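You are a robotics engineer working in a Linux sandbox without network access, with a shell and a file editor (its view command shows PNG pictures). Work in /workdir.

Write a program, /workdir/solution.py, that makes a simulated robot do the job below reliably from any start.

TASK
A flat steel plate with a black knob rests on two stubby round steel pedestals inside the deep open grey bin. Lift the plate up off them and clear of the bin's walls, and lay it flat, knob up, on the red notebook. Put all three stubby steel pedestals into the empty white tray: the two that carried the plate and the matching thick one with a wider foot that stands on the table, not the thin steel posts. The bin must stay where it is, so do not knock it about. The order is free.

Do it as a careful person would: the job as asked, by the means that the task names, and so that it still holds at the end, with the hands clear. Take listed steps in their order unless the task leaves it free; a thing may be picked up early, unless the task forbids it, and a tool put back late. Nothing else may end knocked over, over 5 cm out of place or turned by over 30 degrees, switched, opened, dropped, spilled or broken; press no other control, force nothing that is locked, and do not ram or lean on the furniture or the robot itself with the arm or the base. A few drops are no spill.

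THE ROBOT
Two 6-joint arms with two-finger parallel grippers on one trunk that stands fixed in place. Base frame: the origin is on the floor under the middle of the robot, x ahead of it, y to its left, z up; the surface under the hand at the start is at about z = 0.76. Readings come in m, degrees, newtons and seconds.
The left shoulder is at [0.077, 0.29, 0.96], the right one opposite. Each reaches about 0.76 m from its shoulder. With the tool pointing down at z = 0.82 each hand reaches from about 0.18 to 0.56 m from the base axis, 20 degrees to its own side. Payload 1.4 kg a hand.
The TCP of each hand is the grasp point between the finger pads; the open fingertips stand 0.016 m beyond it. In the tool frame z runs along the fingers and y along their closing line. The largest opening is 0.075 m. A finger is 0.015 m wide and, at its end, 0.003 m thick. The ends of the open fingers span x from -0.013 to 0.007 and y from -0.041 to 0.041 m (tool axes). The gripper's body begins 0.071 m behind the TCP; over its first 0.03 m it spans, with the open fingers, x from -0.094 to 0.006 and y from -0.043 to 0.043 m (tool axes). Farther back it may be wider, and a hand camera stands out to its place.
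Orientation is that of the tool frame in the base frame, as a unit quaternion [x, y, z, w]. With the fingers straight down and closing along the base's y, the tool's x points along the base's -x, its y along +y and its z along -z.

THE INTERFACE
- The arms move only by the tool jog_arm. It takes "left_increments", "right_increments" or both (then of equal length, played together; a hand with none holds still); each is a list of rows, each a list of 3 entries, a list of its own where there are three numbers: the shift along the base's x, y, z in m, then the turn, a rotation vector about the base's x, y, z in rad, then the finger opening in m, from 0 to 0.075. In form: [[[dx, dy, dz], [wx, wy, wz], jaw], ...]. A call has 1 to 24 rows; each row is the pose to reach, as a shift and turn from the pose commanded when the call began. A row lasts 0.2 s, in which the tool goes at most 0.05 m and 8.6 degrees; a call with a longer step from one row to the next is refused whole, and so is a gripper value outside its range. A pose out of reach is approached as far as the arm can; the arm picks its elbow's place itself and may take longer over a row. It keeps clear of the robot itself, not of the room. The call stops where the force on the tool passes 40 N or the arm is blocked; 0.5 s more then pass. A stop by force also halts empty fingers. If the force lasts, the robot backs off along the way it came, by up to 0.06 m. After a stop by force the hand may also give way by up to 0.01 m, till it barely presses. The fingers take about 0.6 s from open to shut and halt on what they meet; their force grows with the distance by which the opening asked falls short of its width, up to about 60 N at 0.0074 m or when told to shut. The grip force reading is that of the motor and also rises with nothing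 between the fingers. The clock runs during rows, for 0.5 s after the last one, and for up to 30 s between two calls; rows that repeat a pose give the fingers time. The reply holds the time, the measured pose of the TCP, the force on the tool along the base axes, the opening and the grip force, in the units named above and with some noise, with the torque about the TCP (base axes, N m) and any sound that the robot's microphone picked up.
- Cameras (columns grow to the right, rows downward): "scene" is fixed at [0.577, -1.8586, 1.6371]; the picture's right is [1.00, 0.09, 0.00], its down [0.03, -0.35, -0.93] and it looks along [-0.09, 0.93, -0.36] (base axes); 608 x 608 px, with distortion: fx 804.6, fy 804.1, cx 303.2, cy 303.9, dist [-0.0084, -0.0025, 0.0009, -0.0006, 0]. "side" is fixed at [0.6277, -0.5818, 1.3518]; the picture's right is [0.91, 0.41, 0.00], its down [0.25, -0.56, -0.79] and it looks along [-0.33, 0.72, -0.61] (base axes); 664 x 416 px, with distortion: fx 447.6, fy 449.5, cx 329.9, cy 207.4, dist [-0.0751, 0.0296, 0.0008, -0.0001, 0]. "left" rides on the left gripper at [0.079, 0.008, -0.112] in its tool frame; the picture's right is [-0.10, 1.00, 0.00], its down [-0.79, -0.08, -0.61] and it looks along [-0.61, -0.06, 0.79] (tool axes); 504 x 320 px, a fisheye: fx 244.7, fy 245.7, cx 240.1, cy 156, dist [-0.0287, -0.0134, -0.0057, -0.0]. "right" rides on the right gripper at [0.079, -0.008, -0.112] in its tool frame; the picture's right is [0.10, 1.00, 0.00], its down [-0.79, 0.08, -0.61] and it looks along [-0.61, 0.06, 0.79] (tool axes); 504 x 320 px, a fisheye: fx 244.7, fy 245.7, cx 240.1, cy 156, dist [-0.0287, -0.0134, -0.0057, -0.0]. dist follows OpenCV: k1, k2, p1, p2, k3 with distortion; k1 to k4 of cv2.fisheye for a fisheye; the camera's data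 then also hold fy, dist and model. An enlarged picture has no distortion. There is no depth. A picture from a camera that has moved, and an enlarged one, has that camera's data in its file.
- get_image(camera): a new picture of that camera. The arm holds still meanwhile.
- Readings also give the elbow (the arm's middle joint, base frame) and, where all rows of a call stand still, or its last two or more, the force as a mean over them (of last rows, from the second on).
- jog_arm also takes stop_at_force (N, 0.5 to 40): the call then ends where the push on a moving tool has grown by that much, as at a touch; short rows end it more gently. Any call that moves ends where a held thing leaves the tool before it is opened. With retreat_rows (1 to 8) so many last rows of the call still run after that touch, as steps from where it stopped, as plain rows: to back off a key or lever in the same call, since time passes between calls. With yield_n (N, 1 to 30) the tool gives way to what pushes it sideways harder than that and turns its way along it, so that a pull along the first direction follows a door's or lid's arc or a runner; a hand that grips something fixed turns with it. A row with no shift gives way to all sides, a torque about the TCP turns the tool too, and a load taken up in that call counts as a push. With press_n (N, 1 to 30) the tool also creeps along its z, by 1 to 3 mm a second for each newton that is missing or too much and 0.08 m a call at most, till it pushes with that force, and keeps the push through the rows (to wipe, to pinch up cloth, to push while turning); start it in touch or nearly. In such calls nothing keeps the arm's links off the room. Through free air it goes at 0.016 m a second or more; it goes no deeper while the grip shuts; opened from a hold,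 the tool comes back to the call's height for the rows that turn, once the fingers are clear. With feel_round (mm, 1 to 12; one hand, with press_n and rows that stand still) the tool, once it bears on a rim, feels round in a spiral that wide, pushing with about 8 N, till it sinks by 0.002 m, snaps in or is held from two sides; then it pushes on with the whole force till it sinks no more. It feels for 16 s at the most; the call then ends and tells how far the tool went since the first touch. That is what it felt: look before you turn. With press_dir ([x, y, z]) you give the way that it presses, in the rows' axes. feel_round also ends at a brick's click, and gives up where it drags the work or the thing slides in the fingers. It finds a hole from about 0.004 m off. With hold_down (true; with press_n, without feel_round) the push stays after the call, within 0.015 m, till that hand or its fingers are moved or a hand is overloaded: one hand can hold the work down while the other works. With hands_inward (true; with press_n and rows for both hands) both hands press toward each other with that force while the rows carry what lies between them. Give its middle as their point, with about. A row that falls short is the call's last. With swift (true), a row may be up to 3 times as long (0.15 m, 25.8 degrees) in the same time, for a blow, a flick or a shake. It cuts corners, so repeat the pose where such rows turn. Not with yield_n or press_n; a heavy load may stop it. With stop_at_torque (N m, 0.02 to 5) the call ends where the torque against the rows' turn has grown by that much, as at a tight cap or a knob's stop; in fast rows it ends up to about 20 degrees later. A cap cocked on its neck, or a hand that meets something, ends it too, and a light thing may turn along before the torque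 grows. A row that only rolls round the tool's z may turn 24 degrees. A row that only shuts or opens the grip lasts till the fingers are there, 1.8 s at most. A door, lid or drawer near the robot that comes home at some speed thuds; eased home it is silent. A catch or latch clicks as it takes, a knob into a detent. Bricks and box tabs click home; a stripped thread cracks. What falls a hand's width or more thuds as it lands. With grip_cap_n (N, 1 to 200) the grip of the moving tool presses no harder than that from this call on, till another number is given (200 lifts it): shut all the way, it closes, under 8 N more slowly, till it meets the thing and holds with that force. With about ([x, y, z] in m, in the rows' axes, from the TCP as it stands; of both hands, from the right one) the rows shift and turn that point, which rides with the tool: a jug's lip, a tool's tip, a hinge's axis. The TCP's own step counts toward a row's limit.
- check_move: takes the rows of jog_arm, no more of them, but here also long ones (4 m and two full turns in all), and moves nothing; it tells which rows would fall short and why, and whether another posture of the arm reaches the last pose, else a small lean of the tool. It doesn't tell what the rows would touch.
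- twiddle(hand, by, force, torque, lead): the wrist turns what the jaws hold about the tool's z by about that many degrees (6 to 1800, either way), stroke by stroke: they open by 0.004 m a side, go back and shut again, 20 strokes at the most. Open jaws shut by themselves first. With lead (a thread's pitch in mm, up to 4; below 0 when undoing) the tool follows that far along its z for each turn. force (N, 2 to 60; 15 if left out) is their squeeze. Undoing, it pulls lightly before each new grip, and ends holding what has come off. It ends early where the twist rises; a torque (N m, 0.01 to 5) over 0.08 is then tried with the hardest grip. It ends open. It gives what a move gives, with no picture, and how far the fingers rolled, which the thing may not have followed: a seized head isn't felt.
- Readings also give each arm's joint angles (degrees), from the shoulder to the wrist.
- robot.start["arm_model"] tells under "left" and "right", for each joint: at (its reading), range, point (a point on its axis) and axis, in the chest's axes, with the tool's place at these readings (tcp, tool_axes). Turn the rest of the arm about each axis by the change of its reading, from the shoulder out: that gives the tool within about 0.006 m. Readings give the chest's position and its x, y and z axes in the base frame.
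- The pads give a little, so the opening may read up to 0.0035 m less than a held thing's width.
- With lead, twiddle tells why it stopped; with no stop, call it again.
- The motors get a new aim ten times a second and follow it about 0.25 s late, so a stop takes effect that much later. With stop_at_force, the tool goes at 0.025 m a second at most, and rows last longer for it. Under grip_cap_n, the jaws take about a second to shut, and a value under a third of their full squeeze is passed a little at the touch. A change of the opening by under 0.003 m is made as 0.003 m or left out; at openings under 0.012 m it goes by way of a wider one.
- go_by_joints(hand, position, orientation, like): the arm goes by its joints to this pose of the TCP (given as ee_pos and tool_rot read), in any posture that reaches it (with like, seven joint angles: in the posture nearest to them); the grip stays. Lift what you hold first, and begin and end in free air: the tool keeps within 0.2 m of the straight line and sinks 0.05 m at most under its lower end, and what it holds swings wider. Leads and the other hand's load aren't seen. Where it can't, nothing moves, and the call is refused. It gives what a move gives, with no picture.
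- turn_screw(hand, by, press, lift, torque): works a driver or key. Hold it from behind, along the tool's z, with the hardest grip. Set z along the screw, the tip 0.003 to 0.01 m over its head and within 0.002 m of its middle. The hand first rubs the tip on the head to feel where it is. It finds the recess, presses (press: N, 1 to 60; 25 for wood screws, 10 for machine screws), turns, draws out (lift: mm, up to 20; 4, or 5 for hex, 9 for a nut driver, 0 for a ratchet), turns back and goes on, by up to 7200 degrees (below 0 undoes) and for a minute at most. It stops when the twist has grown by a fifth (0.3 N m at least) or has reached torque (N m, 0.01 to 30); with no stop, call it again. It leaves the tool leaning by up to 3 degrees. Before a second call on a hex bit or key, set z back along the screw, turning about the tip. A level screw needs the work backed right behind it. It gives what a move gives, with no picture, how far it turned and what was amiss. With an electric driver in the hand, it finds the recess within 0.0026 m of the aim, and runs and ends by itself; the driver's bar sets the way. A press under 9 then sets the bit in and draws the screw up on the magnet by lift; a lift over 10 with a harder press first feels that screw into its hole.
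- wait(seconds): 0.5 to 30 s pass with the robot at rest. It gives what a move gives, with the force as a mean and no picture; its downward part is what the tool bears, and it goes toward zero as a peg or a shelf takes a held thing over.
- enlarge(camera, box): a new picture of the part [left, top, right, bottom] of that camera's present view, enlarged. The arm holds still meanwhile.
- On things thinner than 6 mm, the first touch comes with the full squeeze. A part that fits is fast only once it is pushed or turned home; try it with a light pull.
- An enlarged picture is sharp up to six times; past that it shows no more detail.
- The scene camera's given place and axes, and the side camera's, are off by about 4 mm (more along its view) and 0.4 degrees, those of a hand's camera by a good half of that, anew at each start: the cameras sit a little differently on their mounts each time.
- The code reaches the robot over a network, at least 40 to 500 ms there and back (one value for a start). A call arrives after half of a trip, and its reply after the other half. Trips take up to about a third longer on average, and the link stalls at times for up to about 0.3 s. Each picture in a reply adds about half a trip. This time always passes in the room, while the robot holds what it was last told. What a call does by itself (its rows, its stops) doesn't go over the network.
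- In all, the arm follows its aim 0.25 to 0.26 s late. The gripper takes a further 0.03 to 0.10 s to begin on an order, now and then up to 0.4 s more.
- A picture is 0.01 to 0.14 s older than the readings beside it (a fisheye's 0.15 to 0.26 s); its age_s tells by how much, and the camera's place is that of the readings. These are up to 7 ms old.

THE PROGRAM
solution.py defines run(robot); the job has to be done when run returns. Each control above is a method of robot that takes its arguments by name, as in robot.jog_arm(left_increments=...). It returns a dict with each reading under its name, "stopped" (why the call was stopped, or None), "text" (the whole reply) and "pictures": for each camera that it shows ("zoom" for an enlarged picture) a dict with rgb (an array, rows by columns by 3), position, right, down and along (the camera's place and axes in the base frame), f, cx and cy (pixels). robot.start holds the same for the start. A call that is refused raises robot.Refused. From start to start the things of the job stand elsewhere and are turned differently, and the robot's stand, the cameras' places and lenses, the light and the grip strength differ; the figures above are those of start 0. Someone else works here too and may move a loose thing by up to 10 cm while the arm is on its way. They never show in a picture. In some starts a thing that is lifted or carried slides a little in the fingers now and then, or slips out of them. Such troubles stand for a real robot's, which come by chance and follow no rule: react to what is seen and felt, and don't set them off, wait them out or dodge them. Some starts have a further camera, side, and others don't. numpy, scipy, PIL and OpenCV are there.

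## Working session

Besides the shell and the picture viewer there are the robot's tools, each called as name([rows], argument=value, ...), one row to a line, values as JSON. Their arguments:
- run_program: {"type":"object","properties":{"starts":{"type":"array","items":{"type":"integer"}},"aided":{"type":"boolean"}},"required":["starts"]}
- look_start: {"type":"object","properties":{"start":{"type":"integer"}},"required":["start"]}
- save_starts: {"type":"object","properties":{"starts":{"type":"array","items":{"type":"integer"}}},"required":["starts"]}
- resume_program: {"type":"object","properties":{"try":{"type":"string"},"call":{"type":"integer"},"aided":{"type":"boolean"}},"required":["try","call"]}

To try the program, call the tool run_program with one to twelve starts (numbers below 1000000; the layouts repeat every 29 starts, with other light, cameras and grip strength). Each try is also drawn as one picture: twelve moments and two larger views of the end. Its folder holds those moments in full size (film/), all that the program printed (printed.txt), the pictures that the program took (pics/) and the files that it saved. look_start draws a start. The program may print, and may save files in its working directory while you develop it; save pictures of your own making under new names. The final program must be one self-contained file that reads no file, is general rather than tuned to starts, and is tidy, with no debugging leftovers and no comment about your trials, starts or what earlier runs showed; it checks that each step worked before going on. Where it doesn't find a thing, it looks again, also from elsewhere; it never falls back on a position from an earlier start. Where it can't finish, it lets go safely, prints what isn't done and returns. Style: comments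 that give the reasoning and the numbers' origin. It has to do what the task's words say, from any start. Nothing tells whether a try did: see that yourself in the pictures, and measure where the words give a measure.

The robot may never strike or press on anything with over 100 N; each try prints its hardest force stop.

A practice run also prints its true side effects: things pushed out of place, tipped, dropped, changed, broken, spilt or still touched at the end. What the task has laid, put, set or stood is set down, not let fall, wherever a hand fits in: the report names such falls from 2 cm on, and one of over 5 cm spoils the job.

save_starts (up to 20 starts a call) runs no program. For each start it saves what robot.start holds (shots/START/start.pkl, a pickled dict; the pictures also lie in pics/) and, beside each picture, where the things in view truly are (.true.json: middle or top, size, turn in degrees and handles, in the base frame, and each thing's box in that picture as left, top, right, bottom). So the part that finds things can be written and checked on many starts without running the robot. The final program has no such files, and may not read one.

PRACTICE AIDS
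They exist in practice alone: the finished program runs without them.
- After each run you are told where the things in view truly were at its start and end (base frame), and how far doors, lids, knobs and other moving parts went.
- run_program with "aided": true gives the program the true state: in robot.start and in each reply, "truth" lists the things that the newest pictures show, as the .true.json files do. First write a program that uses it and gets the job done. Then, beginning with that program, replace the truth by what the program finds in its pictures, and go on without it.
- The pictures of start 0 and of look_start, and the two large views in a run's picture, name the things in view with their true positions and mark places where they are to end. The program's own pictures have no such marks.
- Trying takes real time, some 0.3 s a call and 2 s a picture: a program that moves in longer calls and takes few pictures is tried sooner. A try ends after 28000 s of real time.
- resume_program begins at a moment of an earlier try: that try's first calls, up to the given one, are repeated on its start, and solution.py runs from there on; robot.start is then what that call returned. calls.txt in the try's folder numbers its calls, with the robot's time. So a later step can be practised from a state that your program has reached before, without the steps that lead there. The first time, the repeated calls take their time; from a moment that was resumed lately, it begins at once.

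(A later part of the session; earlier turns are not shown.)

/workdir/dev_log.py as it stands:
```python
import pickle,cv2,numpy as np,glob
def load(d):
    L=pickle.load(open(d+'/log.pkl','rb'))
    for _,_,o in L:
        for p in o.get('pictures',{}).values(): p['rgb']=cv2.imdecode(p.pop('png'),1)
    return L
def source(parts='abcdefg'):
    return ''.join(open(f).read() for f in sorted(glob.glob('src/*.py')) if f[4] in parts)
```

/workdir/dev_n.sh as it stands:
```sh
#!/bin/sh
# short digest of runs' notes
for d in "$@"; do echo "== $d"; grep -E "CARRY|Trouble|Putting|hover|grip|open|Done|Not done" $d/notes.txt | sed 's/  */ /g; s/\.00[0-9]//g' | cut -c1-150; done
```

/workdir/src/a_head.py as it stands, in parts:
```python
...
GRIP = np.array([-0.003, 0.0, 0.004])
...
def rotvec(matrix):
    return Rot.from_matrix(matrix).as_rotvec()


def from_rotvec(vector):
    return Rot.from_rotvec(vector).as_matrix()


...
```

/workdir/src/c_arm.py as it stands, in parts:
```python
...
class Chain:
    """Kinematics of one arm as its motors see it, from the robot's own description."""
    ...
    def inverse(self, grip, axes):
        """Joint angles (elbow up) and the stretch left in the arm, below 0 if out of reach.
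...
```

```bash
cd /workdir; ./dev_n.sh runs/011_start9 runs/011_start8; cat dev_tr.py; python3 dev_tr.py runs/011_start9 runs/011_start8 | cut -c1-170
```

```text
== runs/011_start9
36s CARRY right Plate [ 0.436 -0.192 0.826 90 8 0. ] [0.44 0.018 0.8 0. 8 0. ] 0.04
 hover 6 0.58 [ 2. -2.]
 grip 0.023 60.2 [ 0.4 -0.1 -0.3 1.1 -0.8 0.9]
 open [0.4 0.3 2.4 3.6 3.8 1.7] [-1.0, -1.3, 1.6] 0.04
136s CARRY left Plate [ 0.439 0.02 0.801 10 8 0. ] [ 0.369 0.29 0.795 10 8 0. ] 0.03
 hover 6 0.42 [-2. -1.]
 grip 0.0227 59.1 [-0.1 -0.5 -0.4 -1.4 -1.3 1.3]
 open [ 2.6 0.8 -2. 0.5 17. -2.4] [-0.7, 0.3, 2.5] 0.0397
216s CARRY right Pedestal [ 0.437 -0.187 0.793 90 8 0. ] [ 0.44 0 0.792 15 8 0. ] 0.03
 hover 6 0.5 [1. 0.]
 grip 0.024 59.3 [ 0.5 -1.1 0.6 2.7 -1.7 1.4]
 open [1.7 1.3 1.4 3.1 9.1 3.2] [2.1, -0.1, 0.3] 0.04
309s CARRY right Pedestal [ 0.437 -0.237 0.793 90 8 0. ] [0.396 0 0.792 0. 8 0. ] 0.08
 hover 6 0.07 [-8. 1.]
329s Trouble: the pedestal is no longer there.
363s CARRY left Pedestal [ 0.305 -0.096 0.789 -120 0. 0. ] [0.396 0 0.792 0. 0. 0. ] 0.08
 hover 6 0.43 [ 0. -1.]
 grip 0.024 59.9 [ -1. 2.1 -2.4 -4.4 -6.4 -10.4]
 open [ 3.8 -3.2 -2.8 -3.2 12.1 -14. ] [0.0, -0.6, 1.2] 0.04
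471s CARRY right Pedestal [ 0.401 -0.273 0.795 90 0. 16.044] [ 0.325 0.075 0.788 70 0. 0. ] 0.33
 hover 6 0.37 [ 1. -1.]
 grip 0.0243 60.0 [ 0.9 -0.6 0.6 0.5 -2.4 -0.8]
Putting it back, as the right arm is held back
525s Trouble: the right arm is held back.
572s Trouble: the right arm is held back.
574s Trouble: the right arm is held back.
576s Trouble: the right arm is held back.
578s Trouble: the right arm is held back.
580s Trouble: the right arm is held back.
Not done, as last seen: 1 of the pedestals are not in the tray; the hand could not be taken clear, as the right arm is held back.
== runs/011_start8
39s CARRY right Plate [ 0.537 -0.192 0.825 20 28 0. ] [ 0.534 0.028 0.8 20 28 0. ] 0.06
 hover 6 0.53 [-1. -1.]
 grip 0.0228 51.6 [-0.5 -0.2 -0.7 -3.4 -1.9 -4. ]
 open [ 4.5 2. -0.6 -0.9 28.6 5.2] [2.8, 2.7, 0.9] 0.0399
141s CARRY left Plate [ 0.541 0.032 0.801 -55 28 0. ] [ 0.556 0.305 0.795 40 28 0. ] 0.06
 hover 6 0.49 [-1. 1.]
 grip 0.0231 52.0 [ 0.5 0.6 -0.6 2. 1.7 1.5]
 open [ 2.6 1.3 0.1 3.8 15.3 -4.1] [-0.4, -0.9, 1.6] 0.0396
229s CARRY right Pedestal [ 0.537 -0.187 0.793 85 32 0. ] [ 0.549 0.014 0.792 20 32 0. ] 0.05
 hover 6 0.03 [0. 4.]
248s Trouble: the pedestal is no longer there.
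284s CARRY right Pedestal [ 0.537 -0.237 0.793 80 32 0. ] [ 0.549 0.013 0.792 20 32 0. ] 0.05
 hover 6 0.5 [ 1. -1.]
 grip 0.024 51.8 [-0.8 0. -1.2 -6.3 -0.5 4.7]
 open [ 5.6 3. 2.9 2.5 32.4 8.3] [0.6, 0.8, 0.2] 0.0396
388s CARRY left Pedestal [ 0.441 -0.031 0.789 -20 48 0. ] [ 0.505 0.014 0.792 0. 48 0. ] 0.09
 hover 6 0.4 [-1. 0.]
 grip 0.024 51.5 [-0.1 0.3 -1.7 2.1 -1.2 -0.2]
 open [ 5.1 -3.1 -0.2 7.3 21.7 -16.4] [-2.4, 2.2, 0.8] 0.0399
485s Trouble: there is no safe way to go on.
533s Trouble: there is no safe way to go on.
581s Trouble: there is no safe way to go on.
627s Trouble: there is no safe way to go on.
673s CARRY right Pedestal [ 0.573 -0.152 0.796 70 36 -16.044] [ 0.594 0.022 0.792 20 36 0. ] 0.94
 hover 6 0.51 [0. 0.]
 grip 0.0237 52.0 [-0.2 0.6 -1.4 -2.8 5.2 -0.1]
 open [ 5.5 4.2 0.5 -0.7 32.5 2.9] [0.3, -0.4, 0.7] 0.0396
Done: the plate lies on the notebook and three pedestals are in the tray.
import sys
from dev_log import *
for d in sys.argv[1:]:
    print('==',d);L=load(d);last={}
    for i,(n,k,o) in enumerate(L):
        if o.get('stopped') or o.get('heard'): 
            s=[kk for kk in k if 'incr' in kk][0].split('_')[0] if n=='jog_arm' else 'right'
            print(i,o.get('time_s'),'STOP',o.get('stopped'),o.get('heard'),o.get(s+'_ee_pos'),o.get(s+'_gripper_width'))
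        for t in o.get('truth',[]):
            if t['name'] in('bath lid','tall pedestal','notebook','drying tray','parts bin') and 'centre' in t:
                key=(t['name'],)+tuple(np.round(np.array(t['centre'])/0.004))+(t['tilt']//4,)
                if key not in last and (n!='jog_arm' or o.get('stopped') or t['name']!='tall pedestal' and t['name']!='bath lid' or len(sys.argv)==2): last[key]=1;print(i,n[:3],t['name'],t['centre'],t['yaw'],'tilt',t['tilt'])
== runs/011_start9
0 sta bath lid [0.45, -0.205, 0.816] -90.0 tilt 0
0 sta notebook [0.381, 0.279, 0.766] -90.0 tilt 0
0 sta tall pedestal [0.317, -0.109, 0.779] 31.0 tilt 0
0 sta parts bin [0.45, -0.2, 0.822] 0.0 tilt 0
0 sta drying tray [0.452, -0.01, 0.769] 0.0 tilt 0
64 get bath lid [0.451, 0.007, 0.792] -180.0 tilt 0
64 get tall pedestal [0.45, -0.25, 0.783] -90.0 tilt 0
64 get tall pedestal [0.45, -0.2, 0.783] -90.0 tilt 0
114 get bath lid [0.383, 0.277, 0.787] 180.0 tilt 0
175 get tall pedestal [0.453, -0.011, 0.783] -165.0 tilt 0
195 get tall pedestal [0.414, -0.286, 0.783] -91.0 tilt 0
267 get tall pedestal [0.411, -0.014, 0.783] 152.0 tilt 0
361 569.7 STOP None thud [0.2264, 0.0521, 0.7592] 0.04
== runs/011_start8
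0 sta bath lid [0.55, -0.205, 0.816] -90.0 tilt 0
0 sta notebook [0.569, 0.294, 0.766] -83.0 tilt 0
0 sta tall pedestal [0.453, -0.044, 0.779] 161.0 tilt 0
0 sta drying tray [0.56, 0.0, 0.769] 0.0 tilt 0
0 sta parts bin [0.55, -0.2, 0.822] 0.0 tilt 0
64 get bath lid [0.553, 0.019, 0.792] -89.0 tilt 0
67 get tall pedestal [0.55, -0.25, 0.783] -90.0 tilt 0
67 get tall pedestal [0.55, -0.2, 0.783] -90.0 tilt 0
115 get bath lid [0.571, 0.289, 0.787] 1.0 tilt 0
135 get tall pedestal [0.586, -0.165, 0.783] -87.0 tilt 0
208 get tall pedestal [0.567, 0.004, 0.783] -146.0 tilt 0
261 get tall pedestal [0.523, -0.004, 0.783] -179.0 tilt 0
400 get tall pedestal [0.611, 0.014, 0.783] -144.0 tilt 0
```

View /workdir/runs/011_start9/film.png

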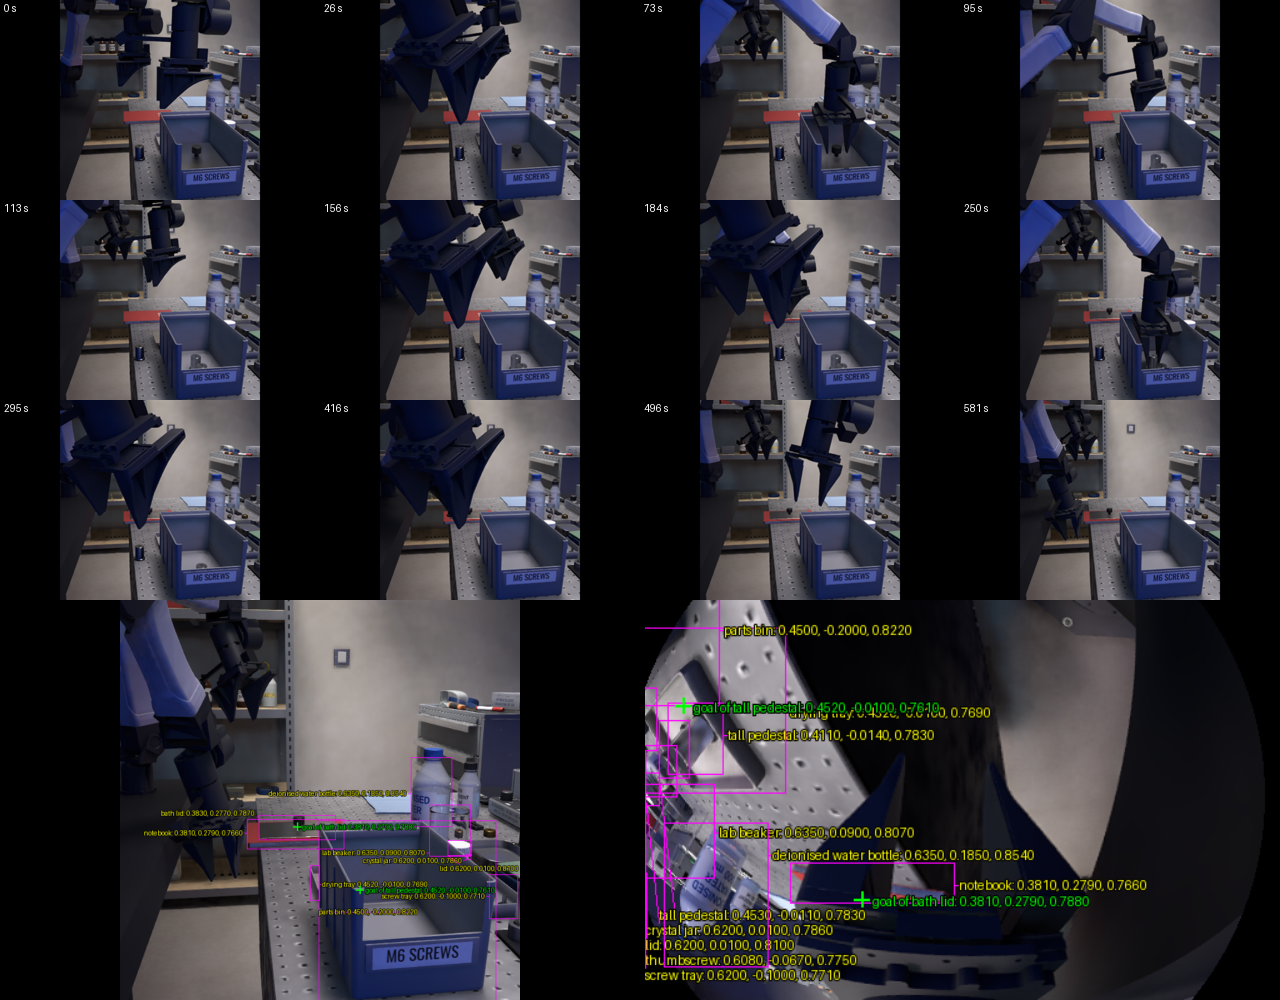

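```bash
cd /workdir; grep -A75 "^471s" runs/011_start9/notes.txt | grep -v "     down" | cut -c1-130 | sed -n 18,40p; grep -B14 "^471s" runs/011_start9/notes.txt | cut -c1-130;  python3 - <<'E'
from dev_log import *
L=load('runs/011_start9')
for i,(n,k,o) in enumerate(L):
    if 308<i<322 or i>358:
        if 'right_ee_pos' in o: print(i,n,o['time_s'],o['right_ee_pos'],o['right_joint angles'],o['right_elbow'],o['right_ft_force'],len(k.get('right_increments',[])),np.round(k['right_increments'][-1][0],3) if 'right_increments' in k else '')
print([k for k in L[315][2].keys()])
E
sed -n '314,320p' runs/011_start9/calls.txt | cut -c1-300
```

```text
574s Trouble: the right arm is held back.
      creep [  4.1  -1.5 -19.9   2.8  -0.3  -0.3] 0.04
576s Trouble: the right arm is held back.
      creep [  4.1  -1.4 -19.9   0.    0.   -0. ] 0.04
578s Trouble: the right arm is held back.
      creep [  4.1  -1.4 -19.9   0.    0.   -0. ] 0.04
580s Trouble: the right arm is held back.
   plate 0.17 0.04 [ 0.421  -0.2156  0.7999  0.0048  0.1098 -0.1488]
   plate 0.52 0.57 [ 0.3707  0.2893  0.7727  1.5641 -0.0053  0.0054]
   tray 0.52 [0.4399 0.0025 0.76   0.0077]
   Pedestal 0.48 [ 0.401  -0.2728  0.7655  0.      0.      0.    ]
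   Pedestal 0.44 [0.4402 0.0025 0.7659 0.     0.     0.    ]
   Pedestal 0.42 [ 0.399  -0.0013  0.765   0.      0.      0.    ]
   Pedestal 0.21 [0.2748 0.2891 0.7632 0.     0.     0.    ]
   Pedestal 0.15 [ 0.2947 -0.2728  0.7643  0.      0.      0.    ]
   Pedestal 0.08 [0.467  0.2284 0.7575 0.     0.     0.    ]
   Pedestal 0.05 [0.4636 0.2521 0.762  0.     0.     0.    ]
   Pedestal 0.04 [0.4655 0.273  0.7624 0.     0.     0.    ]
   Pedestal 0.03 [ 0.5174 -0.0407  0.7638  0.      0.      0.    ]
   choice pedestal [(inf, inf), (2.35, 0.75)]
   choice pedestal [(inf, inf), (1.28, 0.33)]
471s CARRY right Pedestal [ 0.401 -0.273  0.795 90.007  0.    16.044] [ 0.325  0.075  0.788 70.005  0.     0.   ] 0.33
309 jog_arm 526.5 [0.2289, 0.0538, 0.9422] [69.4, 20.6, 0.0, 89.1, 53.5, 100.2, -5.8] [0.1, -0.1949, 1.2071] [1.7, 3.4, -0.8] 1 [-0.     0.    -0.004]
310 jog_arm 527.4 [0.2292, 0.0538, 0.9391] [69.4, 20.5, 0.0, 89.8, 52.7, 100.2, -5.8] [0.1, -0.1949, 1.2071] [2.0, 3.5, -1.0] 1 [-0.     0.    -0.004]
311 jog_arm 528.1 [0.229, 0.0539, 0.9358] [69.4, 20.5, 0.0, 90.6, 51.8, 100.2, -5.8] [0.1, -0.1949, 1.2071] [1.1, 4.4, -0.8] 1 [-0.     0.    -0.004]
312 jog_arm 529.0 [0.2289, 0.0537, 0.9324] [69.4, 20.5, 0.0, 91.3, 50.9, 100.2, -5.8] [0.1, -0.1949, 1.2071] [1.5, 3.8, -0.9] 1 [-0.     0.    -0.004]
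313 jog_arm 529.8 [0.2289, 0.0538, 0.9298] [69.4, 20.5, 0.0, 92.0, 50.2, 100.2, -5.8] [0.1, -0.1949, 1.2071] [0.9, 3.9, 0.3] 1 [-0.     0.    -0.004]
314 jog_arm 530.6 [0.2288, 0.0545, 0.9266] [69.5, 20.6, 0.0, 92.6, 49.3, 100.2, -5.8] [0.1002, -0.1941, 1.207] [0.7, 2.5, 0.2] 1 [-0.     0.    -0.004]
315 jog_arm 531.4 [0.2288, 0.0535, 0.9231] [69.4, 20.6, 0.0, 93.5, 48.5, 100.2, -5.8] [0.1001, -0.1951, 1.2072] [0.7, 1.5, -0.2] 1 [-0.     0.    -0.004]
316 jog_arm 532.2 [0.2288, 0.0543, 0.9208] [69.5, 20.6, 0.0, 94.1, 47.7, 100.2, -5.7] [0.0989, -0.1938, 1.207] [1.0, 0.8, 0.5] 1 [-0.     0.    -0.004]
317 jog_arm 533.0 [0.2286, 0.054, 0.9171] [69.5, 20.6, 0.0, 94.9, 46.7, 100.2, -5.7] [0.0989, -0.1938, 1.207] [1.0, 1.3, 0.5] 1 [-0.     0.    -0.004]
318 jog_arm 533.9 [0.2289, 0.0546, 0.9148] [69.5, 20.6, 0.0, 95.5, 45.8, 100.2, -5.7] [0.1, -0.194, 1.2071] [0.8, -0.2, 1.0] 1 [-0.     0.    -0.004]
319 jog_arm 534.9 [0.2296, 0.0545, 0.9109] [69.4, 20.7, 0.0, 96.2, 44.9, 100.2, -5.7] [0.1, -0.194, 1.2071] [0.2, 0.9, 2.2] 1 [-0.     0.    -0.004]
320 jog_arm 535.8 [0.229, 0.0555, 0.9066] [69.5, 21.2, 0.0, 96.5, 44.2, 100.2, -5.7] [0.0999, -0.1919, 1.2059] [0.0, -0.3, 0.3] 1 [-0.     0.    -0.004]
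321 jog_arm 536.6 [0.2289, 0.0551, 0.903] [69.5, 21.3, 0.0, 97.2, 43.3, 100.2, -5.7] [0.101, -0.192, 1.2059] [-0.3, 0.0, 0.0] 1 [-0.     0.    -0.004]
359 jog_arm 567.3 [0.228, 0.0571, 0.7459] [69.7, 38.8, 0.0, 110.8, 12.3, 100.3, -5.4] [0.1239, -0.1259, 1.166] [-0.4, -0.5, 0.5] 1 [-0.    -0.    -0.004]
360 jog_arm 568.3 [0.2259, 0.0512, 0.7573] [69.7, 36.8, 0.0, 110.7, 15.7, 100.3, -5.4] [0.1219, -0.133, 1.171] [0.2, 0.6, -4.7] 2 [0.    0.    0.023]
361 jog_arm 569.7 [0.2264, 0.0521, 0.7592] [69.7, 36.5, 0.0, 110.7, 15.7, 100.4, -5.4] [0.121, -0.134, 1.1721] [0.4, 0.2, -1.8] 3 [0. 0. 0.]
362 jog_arm 570.9 [0.2244, 0.0532, 0.7832] [70.2, 33.1, 0.0, 109.8, 19.9, 100.9, -5.2] [0.1151, -0.146, 1.181] [-0.6, -3.9, -1.7] 2 [-0.004  0.001  0.023]
363 jog_arm 571.7 [0.2245, 0.0534, 0.7835] [70.2, 33.1, 0.0, 109.7, 20.0, 100.9, -5.3] [0.1151, -0.146, 1.181] [0.1, -0.8, -1.8] 3 [-0.013 -0.002  0.018]
364 jog_arm 572.5 [0.2245, 0.0535, 0.7835] [70.2, 33.0, 0.0, 109.7, 20.0, 100.9, -5.3] [0.1151, -0.146, 1.181] [-0.1, -0.9, -2.6] 14 [-0.009 -0.043  0.205]
365 jog_arm 573.5 [0.2245, 0.0535, 0.7836] [70.2, 33.0, 0.0, 109.7, 20.0, 100.9, -5.3] [0.1151, -0.146, 1.181] [1.2, -0.9, -2.6] 4 [-0.009 -0.013  0.024]
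366 jog_arm 574.3 [0.2244, 0.0538, 0.784] [70.3, 33.0, 0.0, 109.7, 20.0, 100.9, -5.2] [0.1151, -0.146, 1.181] [0.1, -0.1, -2.6] 7 [-0.02  -0.037  0.044]
367 jog_arm 575.2 [0.2244, 0.0538, 0.7841] [70.3, 33.0, 0.0, 109.7, 20.0, 100.9, -5.2] [0.1151, -0.146, 1.181] [0.9, -0.4, -1.9] 4 [-0.009 -0.017  0.021]
368 jog_arm 576.0 [0.2244, 0.0539, 0.7841] [70.3, 33.0, 0.0, 109.7, 20.0, 100.9, -5.2] [0.1151, -0.146, 1.181] [1.3, 0.2, -1.5] 7 [-0.02  -0.041  0.039]
369 jog_arm 576.9 [0.2244, 0.054, 0.7842] [70.3, 33.0, 0.0, 109.7, 20.0, 100.9, -5.2] [0.1151, -0.146, 1.181] [1.6, 1.0, -1.4] 4 [-0.009 -0.021  0.018]
370 jog_arm 577.8 [0.2244, 0.054, 0.7842] [70.3, 33.0, 0.0, 109.7, 20.0, 100.9, -5.2] [0.1151, -0.146, 1.181] [0.0, -0.1, -2.0] 7 [-0.018 -0.047  0.033]
371 jog_arm 578.7 [0.2244, 0.0541, 0.7843] [70.3, 33.0, 0.0, 109.7, 20.0, 100.9, -5.2] [0.1151, -0.146, 1.181] [0.2, 0.3, -1.6] 4 [-0.008 -0.024  0.014]
372 jog_arm 579.5 [0.2244, 0.0541, 0.7843] [70.3, 33.0, 0.0, 109.7, 20.0, 100.9, -5.2] [0.1151, -0.146, 1.181] [0.6, -0.3, -2.0] 7 [-0.016 -0.053  0.026]
373 jog_arm 580.4 [0.2243, 0.0542, 0.7844] [70.3, 33.0, 0.0, 109.7, 20.0, 100.9, -5.2] [0.1151, -0.146, 1.181] [0.9, 0.4, -2.2] 4 [-0.006 -0.026  0.01 ]
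374 jog_arm 581.2 [0.2243, 0.0543, 0.7844] [70.3, 33.0, 0.0, 109.6, 20.0, 100.9, -5.2] [0.1151, -0.146, 1.181] [0.6, -0.4, -1.7] 7 [-0.012 -0.057  0.019]
['stopped', 'time_s', 'left_ee_pos', 'left_tool_rot', 'left_ft_force', 'left_torque', 'left_gripper_width', 'left_grasp_force', 'left_joint angles', 'left_elbow', 'right_ee_pos', 'right_tool_rot', 'right_ft_force', 'right_torque', 'right_gripper_width', 'right_grasp_force', 'right_joint angles', 'right_elbow', "right joints allow a turn about the tool's z of", 'chest position', 'chest axes', 'truth', 'pictures']
314 530.6 s jog_arm
315 531.4 s jog_arm
316 532.2 s jog_arm
317 533.0 s jog_arm
318 533.9 s jog_arm
319 534.9 s jog_arm
320 535.8 s jog_arm
```

```bash
cd /workdir; python3 - <<'E'
from dev_log import *
L=load('runs/011_start9')
for i,(n,k,o) in enumerate(L):
    if 296<i<309:
        if 'right_ee_pos' in o: print(i,n,o['time_s'],o['right_ee_pos'],o['right_joint angles'],o['right_ft_force'],len(k.get('right_increments',[])),np.round(k['right_increments'][-1][0],3) if 'right_increments' in k else '',[ (a,b) for a,b in o.items() if a not in L[315][2]])
print(L[0][2]['arm_model']['right']['range'])
E
grep -A20 "^471s" runs/011_start9/notes.txt | cut -c1-130 | sed -n 4,18p
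```

```text
297 jog_arm 508.8 [0.4139, -0.2862, 0.7964] [8.1, 41.1, 0.0, 93.1, 58.9, 87.4, -84.8] [-1.0, 0.3, 0.7] 3 [0. 0. 0.] [('left_mean force', [-0.53, -1.0, -0.81]), ('right_mean force', [-1.11, 0.03, 0.25])]
298 jog_arm 510.6 [0.4183, -0.2825, 0.8103] [8.6, 41.0, 0.0, 89.8, 62.7, 87.3, -84.4] [-4.6, -2.9, -1.3] 3 [0.007 0.006 0.02 ] []
299 jog_arm 511.8 [0.4198, -0.2811, 0.8312] [8.5, 39.6, 0.0, 87.1, 67.1, 86.9, -84.3] [6.1, 1.6, -3.3] 3 [0.002 0.002 0.025] []
300 jog_arm 513.1 [0.4219, -0.2802, 0.8551] [8.6, 37.9, 0.0, 84.1, 71.6, 86.9, -84.3] [1.9, -0.2, -3.6] 3 [0.001 0.    0.024] []
301 jog_arm 514.1 [0.4226, -0.2805, 0.8756] [8.6, 36.2, 0.0, 81.9, 75.0, 86.9, -84.3] [-3.8, 0.4, -3.0] 2 [-0.    -0.     0.021] []
302 jog_arm 515.1 [0.4228, -0.28, 0.8941] [8.6, 35.3, 0.0, 79.0, 78.7, 86.9, -84.1] [-0.5, -0.1, -3.0] 2 [-0.   -0.    0.02] []
303 jog_arm 516.1 [0.419, -0.2809, 0.9163] [8.6, 33.6, 0.0, 76.7, 82.7, 87.0, -84.0] [1.3, -0.5, -2.5] 2 [-0.003 -0.001  0.021] []
304 jog_arm 517.5 [0.4106, -0.2811, 0.9391] [8.9, 30.4, 0.0, 76.2, 86.0, 87.3, -86.3] [-2.3, -0.3, -2.1] 3 [-0.012 -0.     0.02 ] []
305 jog_arm 518.4 [0.4058, -0.2804, 0.9357] [9.4, 29.9, 0.0, 78.0, 85.4, 87.7, -86.3] [-3.0, -0.1, -3.9] 1 [-0.003  0.001 -0.003] []
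306 jog_arm 522.8 [0.2953, 0.0647, 0.9407] [58.9, 33.2, 0.0, 69.8, 62.9, 90.8, -14.1] [-2.6, -4.0, -3.1] 19 [-0.106  0.347  0.001] []
307 jog_arm 524.7 [0.2615, 0.0584, 0.9515] [63.9, 26.4, 0.0, 78.0, 60.4, 95.3, -10.2] [-0.3, -2.9, -4.4] 5 [-0.036 -0.005  0.02 ] []
308 jog_arm 525.7 [0.2294, 0.0535, 0.9457] [69.3, 20.5, 0.0, 88.2, 54.4, 100.2, -5.9] [2.8, 8.6, -0.3] 2 [-0.032 -0.006 -0.01 ] []
[[-148.0, 173.0], [-88.0, 118.0], [0.0, 0.0], [2.0, 175.0], [-88.0, 88.0], [2.0, 178.0], [-118.0, 118.0]]
   grip 0.0243 60.0 [ 0.9 -0.6  0.6  0.5 -2.4 -0.8]
      creep [-2.9 -1.9 -5.2  3.2 -4.   6.4] 0.0243
      creep [-1.9 -0.5 -4.  -2.   0.7 12.1] 0.0243
      creep [-0.4  0.3  0.1  2.3  1.4  9.2] 0.0243
      creep [-0.1  0.   0.6  2.5  3.1 -0.6] 0.024
      creep [-0.4  0.5 -0.9 -3.3  2.2 -3.5] 0.024
      creep [-1.7 -0.5  1.4 -2.4 -2.  -2.4] 0.024
      creep [ 3.4 -0.8  4.1 -7.   6.5 -6.3] 0.024
Putting it back, as the right arm is held back
525s Trouble: the right arm is held back.
     down 20 [-30.5  -4.7  17.9  -1.9  35.7 -69.9] [2.8, 8.6, -0.3]
     down 16 [-30.9  -4.4  14.4  -1.9  36.8 -68.3] [1.7, 3.4, -0.8]
     down 12 [-30.6  -4.3  11.2  -3.8  39.9 -67.6] [2.0, 3.5, -1.0]
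     down 8 [-30.7  -4.2   7.9  -4.1  40.5 -70.5] [1.1, 4.4, -0.8]
     down 4 [-30.7  -4.3   4.5  -3.1  43.4 -70.1] [1.5, 3.8, -0.9]
```

```bash
cd /workdir; cat > dev_cmd.py <<'E'
import sys
from dev_log import *
exec(source('abc'))
np.set_printoptions(precision=3,suppress=True,linewidth=220)
L=load(sys.argv[1]);side=sys.argv[2];a,b=map(int,sys.argv[3:5])
ch=Chain(L[0][2],side)
p=np.array(L[0][2][side+'_ee_pos']);R=Rot.from_quat(L[0][2][side+'_tool_rot']).as_matrix()
for i,(n,k,o) in enumerate(L):
    if side+'_increments' in k:
        rows=k[side+'_increments']
        if a<=i<=b and len(sys.argv)>5:
            for r in rows: A=from_rotvec(r[1])@R;print('     ',p+r[0],np.degrees(ch.inverse(p+r[0]+A@GRIP,A)[0]).round(1))
        r=rows[-1];p=p+r[0];R=from_rotvec(r[1])@R
        M=Rot.from_quat(o[side+'_tool_rot']).as_matrix()
        if a<=i<=b: print(i,p,'err',(1e3*(o[side+'_ee_pos']-p)).round(),(1e3*rotvec(M@R.T)).round(),np.degrees(ch.inverse(p+R@GRIP,R)[0]).round(1),np.delete(o[side+'_joint angles'],2))
        if o['stopped']: p,R=np.array(o[side+'_ee_pos']),M
E
python3 dev_cmd.py runs/011_start9 right 290 310; python3 dev_cmd.py runs/011_start9 right 306 306 1
```

```text
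290 [ 0.436 -0.258  0.822] err [-14. -24.   3.] [  62.  -34. -147.] [ 13.5  45.8  79.5  70.6  90.8 -86.5] [  8.5  40.1  87.6  65.5  86.9 -84. ]
291 [ 0.438 -0.257  0.823] err [-13. -23.   3.] [  62.  -36. -150.] [ 13.5  46.   78.9  70.9  90.9 -86.8] [  8.5  40.4  86.8  65.9  86.9 -84. ]
292 [ 0.428 -0.263  0.792] err [-11. -21.   6.] [  63.  -41. -143.] [ 13.1  46.6  85.4  63.8  91.  -87.2] [  8.3  41.2  92.3  59.2  87.1 -84.6]
293 [ 0.425 -0.265  0.79 ] err [-12. -21.   4.] [  62.  -40. -141.] [ 12.9  46.4  86.3  63.4  91.  -87.3] [  8.1  41.2  93.4  58.6  87.2 -84.8]
294 [ 0.425 -0.265  0.792] err [-12. -21.   3.] [  61.  -39. -140.] [ 12.8  46.3  86.2  63.6  91.  -87.2] [  8.1  41.2  93.4  58.6  87.2 -84.8]
295 [ 0.425 -0.265  0.793] err [-12. -21.   2.] [  60.  -36. -138.] [ 12.9  46.1  86.1  63.7  90.9 -87.1] [  8.1  41.2  93.4  58.7  87.2 -84.8]
296 [ 0.425 -0.264  0.794] err [-13. -21.   1.] [  60.  -33. -136.] [ 12.9  45.9  86.2  63.7  90.9 -87. ] [  8.1  41.2  93.4  58.8  87.2 -84.8]
297 [ 0.425 -0.264  0.794] err [-11. -22.   2.] [  58.  -37. -137.] [ 12.9  45.9  86.2  63.7  90.9 -87. ] [  8.1  41.1  93.1  58.9  87.4 -84.8]
298 [ 0.433 -0.259  0.814] err [-14. -24.  -4.] [  56.  -29. -134.] [ 13.4  45.6  81.7  68.6  90.7 -86.5] [  8.6  41.   89.8  62.7  87.3 -84.4]
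299 [ 0.435 -0.257  0.839] err [-15. -24.  -8.] [  58.  -18. -137.] [ 13.5  43.7  78.9  72.9  90.5 -86.3] [  8.5  39.6  87.1  67.1  86.9 -84.3]
300 [ 0.436 -0.257  0.863] err [-14. -24.  -8.] [  59.  -11. -134.] [ 13.5  41.8  76.4  76.8  90.7 -86.3] [  8.6  37.9  84.1  71.6  86.9 -84.3]
301 [ 0.436 -0.257  0.884] err [-13. -23.  -8.] [  62.  -14. -132.] [ 13.5  40.2  74.1  80.2  90.8 -86.2] [  8.6  36.2  81.9  75.   86.9 -84.3]
302 [ 0.436 -0.257  0.904] err [-13. -23.  -9.] [  64.  -17. -136.] [ 13.6  39.5  70.9  84.2  90.8 -86. ] [  8.6  35.3  79.   78.7  86.9 -84.1]
303 [ 0.432 -0.258  0.925] err [-13. -23.  -8.] [  61.  -19. -138.] [ 13.6  38.3  68.   88.4  91.  -86.1] [  8.6  33.6  76.7  82.7  87.  -84. ]
304 [ 0.42  -0.258  0.945] err [-10. -23.  -6.] [  69.  -24. -146.] [ 14.3  34.7  69.5  90.8  91.5 -88.4] [  8.9  30.4  76.2  86.   87.3 -86.3]
305 [ 0.418 -0.257  0.942] err [-12. -23.  -6.] [  64.  -19. -144.] [ 14.6  34.3  70.9  90.1  91.7 -88.4] [  9.4  29.9  78.   85.4  87.7 -86.3]
306 [0.311 0.09  0.942] err [-16. -25.  -1.] [  84.  -26. -111.] [ 59.4  48.9  42.9  78.9  90.8 -20.2] [ 58.9  33.2  69.8  62.9  90.8 -14.1]
307 [0.275 0.085 0.963] err [-14. -26. -11.] [  67.  -10. -109.] [ 64.2  37.9  57.5  72.6  95.  -16.2] [ 63.9  26.4  78.   60.4  95.3 -10.2]
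308 [0.243 0.078 0.952] err [-14. -25.  -6.] [  84.  -16. -106.] [ 69.1  30.8  71.7  64.4  99.4 -12.3] [ 69.3  20.5  88.2  54.4 100.2  -5.9]
309 [0.243 0.079 0.948] err [-15. -25.  -6.] [  85.  -14. -106.] [ 69.1  30.8  72.6  63.5  99.4 -12.3] [ 69.4  20.6  89.1  53.5 100.2  -5.8]
310 [0.243 0.079 0.944] err [-14. -25.  -5.] [  89.  -15. -107.] [ 69.1  30.8  73.5  62.6  99.4 -12.3] [ 69.4  20.5  89.8  52.7 100.2  -5.8]
      [ 0.413 -0.238  0.942] [ 17.2  33.5  71.8  88.9  90.3 -84.6]
      [ 0.407 -0.218  0.942] [ 19.8  32.8  72.5  87.6  89.1 -80.8]
      [ 0.402 -0.199  0.942] [ 22.4  32.2  73.   86.4  87.9 -76.9]
      [ 0.396 -0.179  0.942] [ 25.1  31.8  73.3  85.1  87.  -72.9]
      [ 0.391 -0.159  0.943] [ 27.8  31.5  73.4  83.8  86.2 -68.9]
      [ 0.385 -0.14   0.943] [ 30.5  31.4  73.2  82.5  85.5 -64.9]
      [ 0.379 -0.12   0.943] [ 33.1  31.5  72.7  81.2  85.1 -60.8]
      [ 0.373 -0.101  0.943] [ 35.8  31.8  72.1  80.   84.8 -56.8]
      [ 0.368 -0.081  0.943] [ 38.4  32.3  71.1  78.9  84.7 -52.8]
      [ 0.362 -0.062  0.943] [ 41.   33.   69.8  77.9  84.8 -48.8]
      [ 0.356 -0.042  0.943] [ 43.5  33.9  68.2  77.   85.1 -44.9]
      [ 0.349 -0.023  0.943] [ 46.   35.1  66.3  76.4  85.5 -41. ]
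      [ 0.343 -0.004  0.943] [ 48.4  36.5  63.9  75.9  86.1 -37.3]
      [0.337 0.015 0.943] [ 50.8  38.2  61.1  75.7  86.8 -33.7]
      [0.331 0.034 0.943] [ 53.   40.3  57.7  75.8  87.6 -30.1]
      [0.324 0.053 0.943] [ 55.2  42.6  53.7  76.3  88.6 -26.7]
      [0.318 0.072 0.943] [ 57.3  45.5  48.9  77.3  89.6 -23.4]
      [0.311 0.09  0.942] [ 59.4  48.9  42.9  78.9  90.8 -20.2]
      [0.311 0.09  0.942] [ 59.4  48.9  42.9  78.9  90.8 -20.2]
306 [0.311 0.09  0.942] err [-16. -25.  -1.] [  84.  -26. -111.] [ 59.4  48.9  42.9  78.9  90.8 -20.2] [ 58.9  33.2  69.8  62.9  90.8 -14.1]
```

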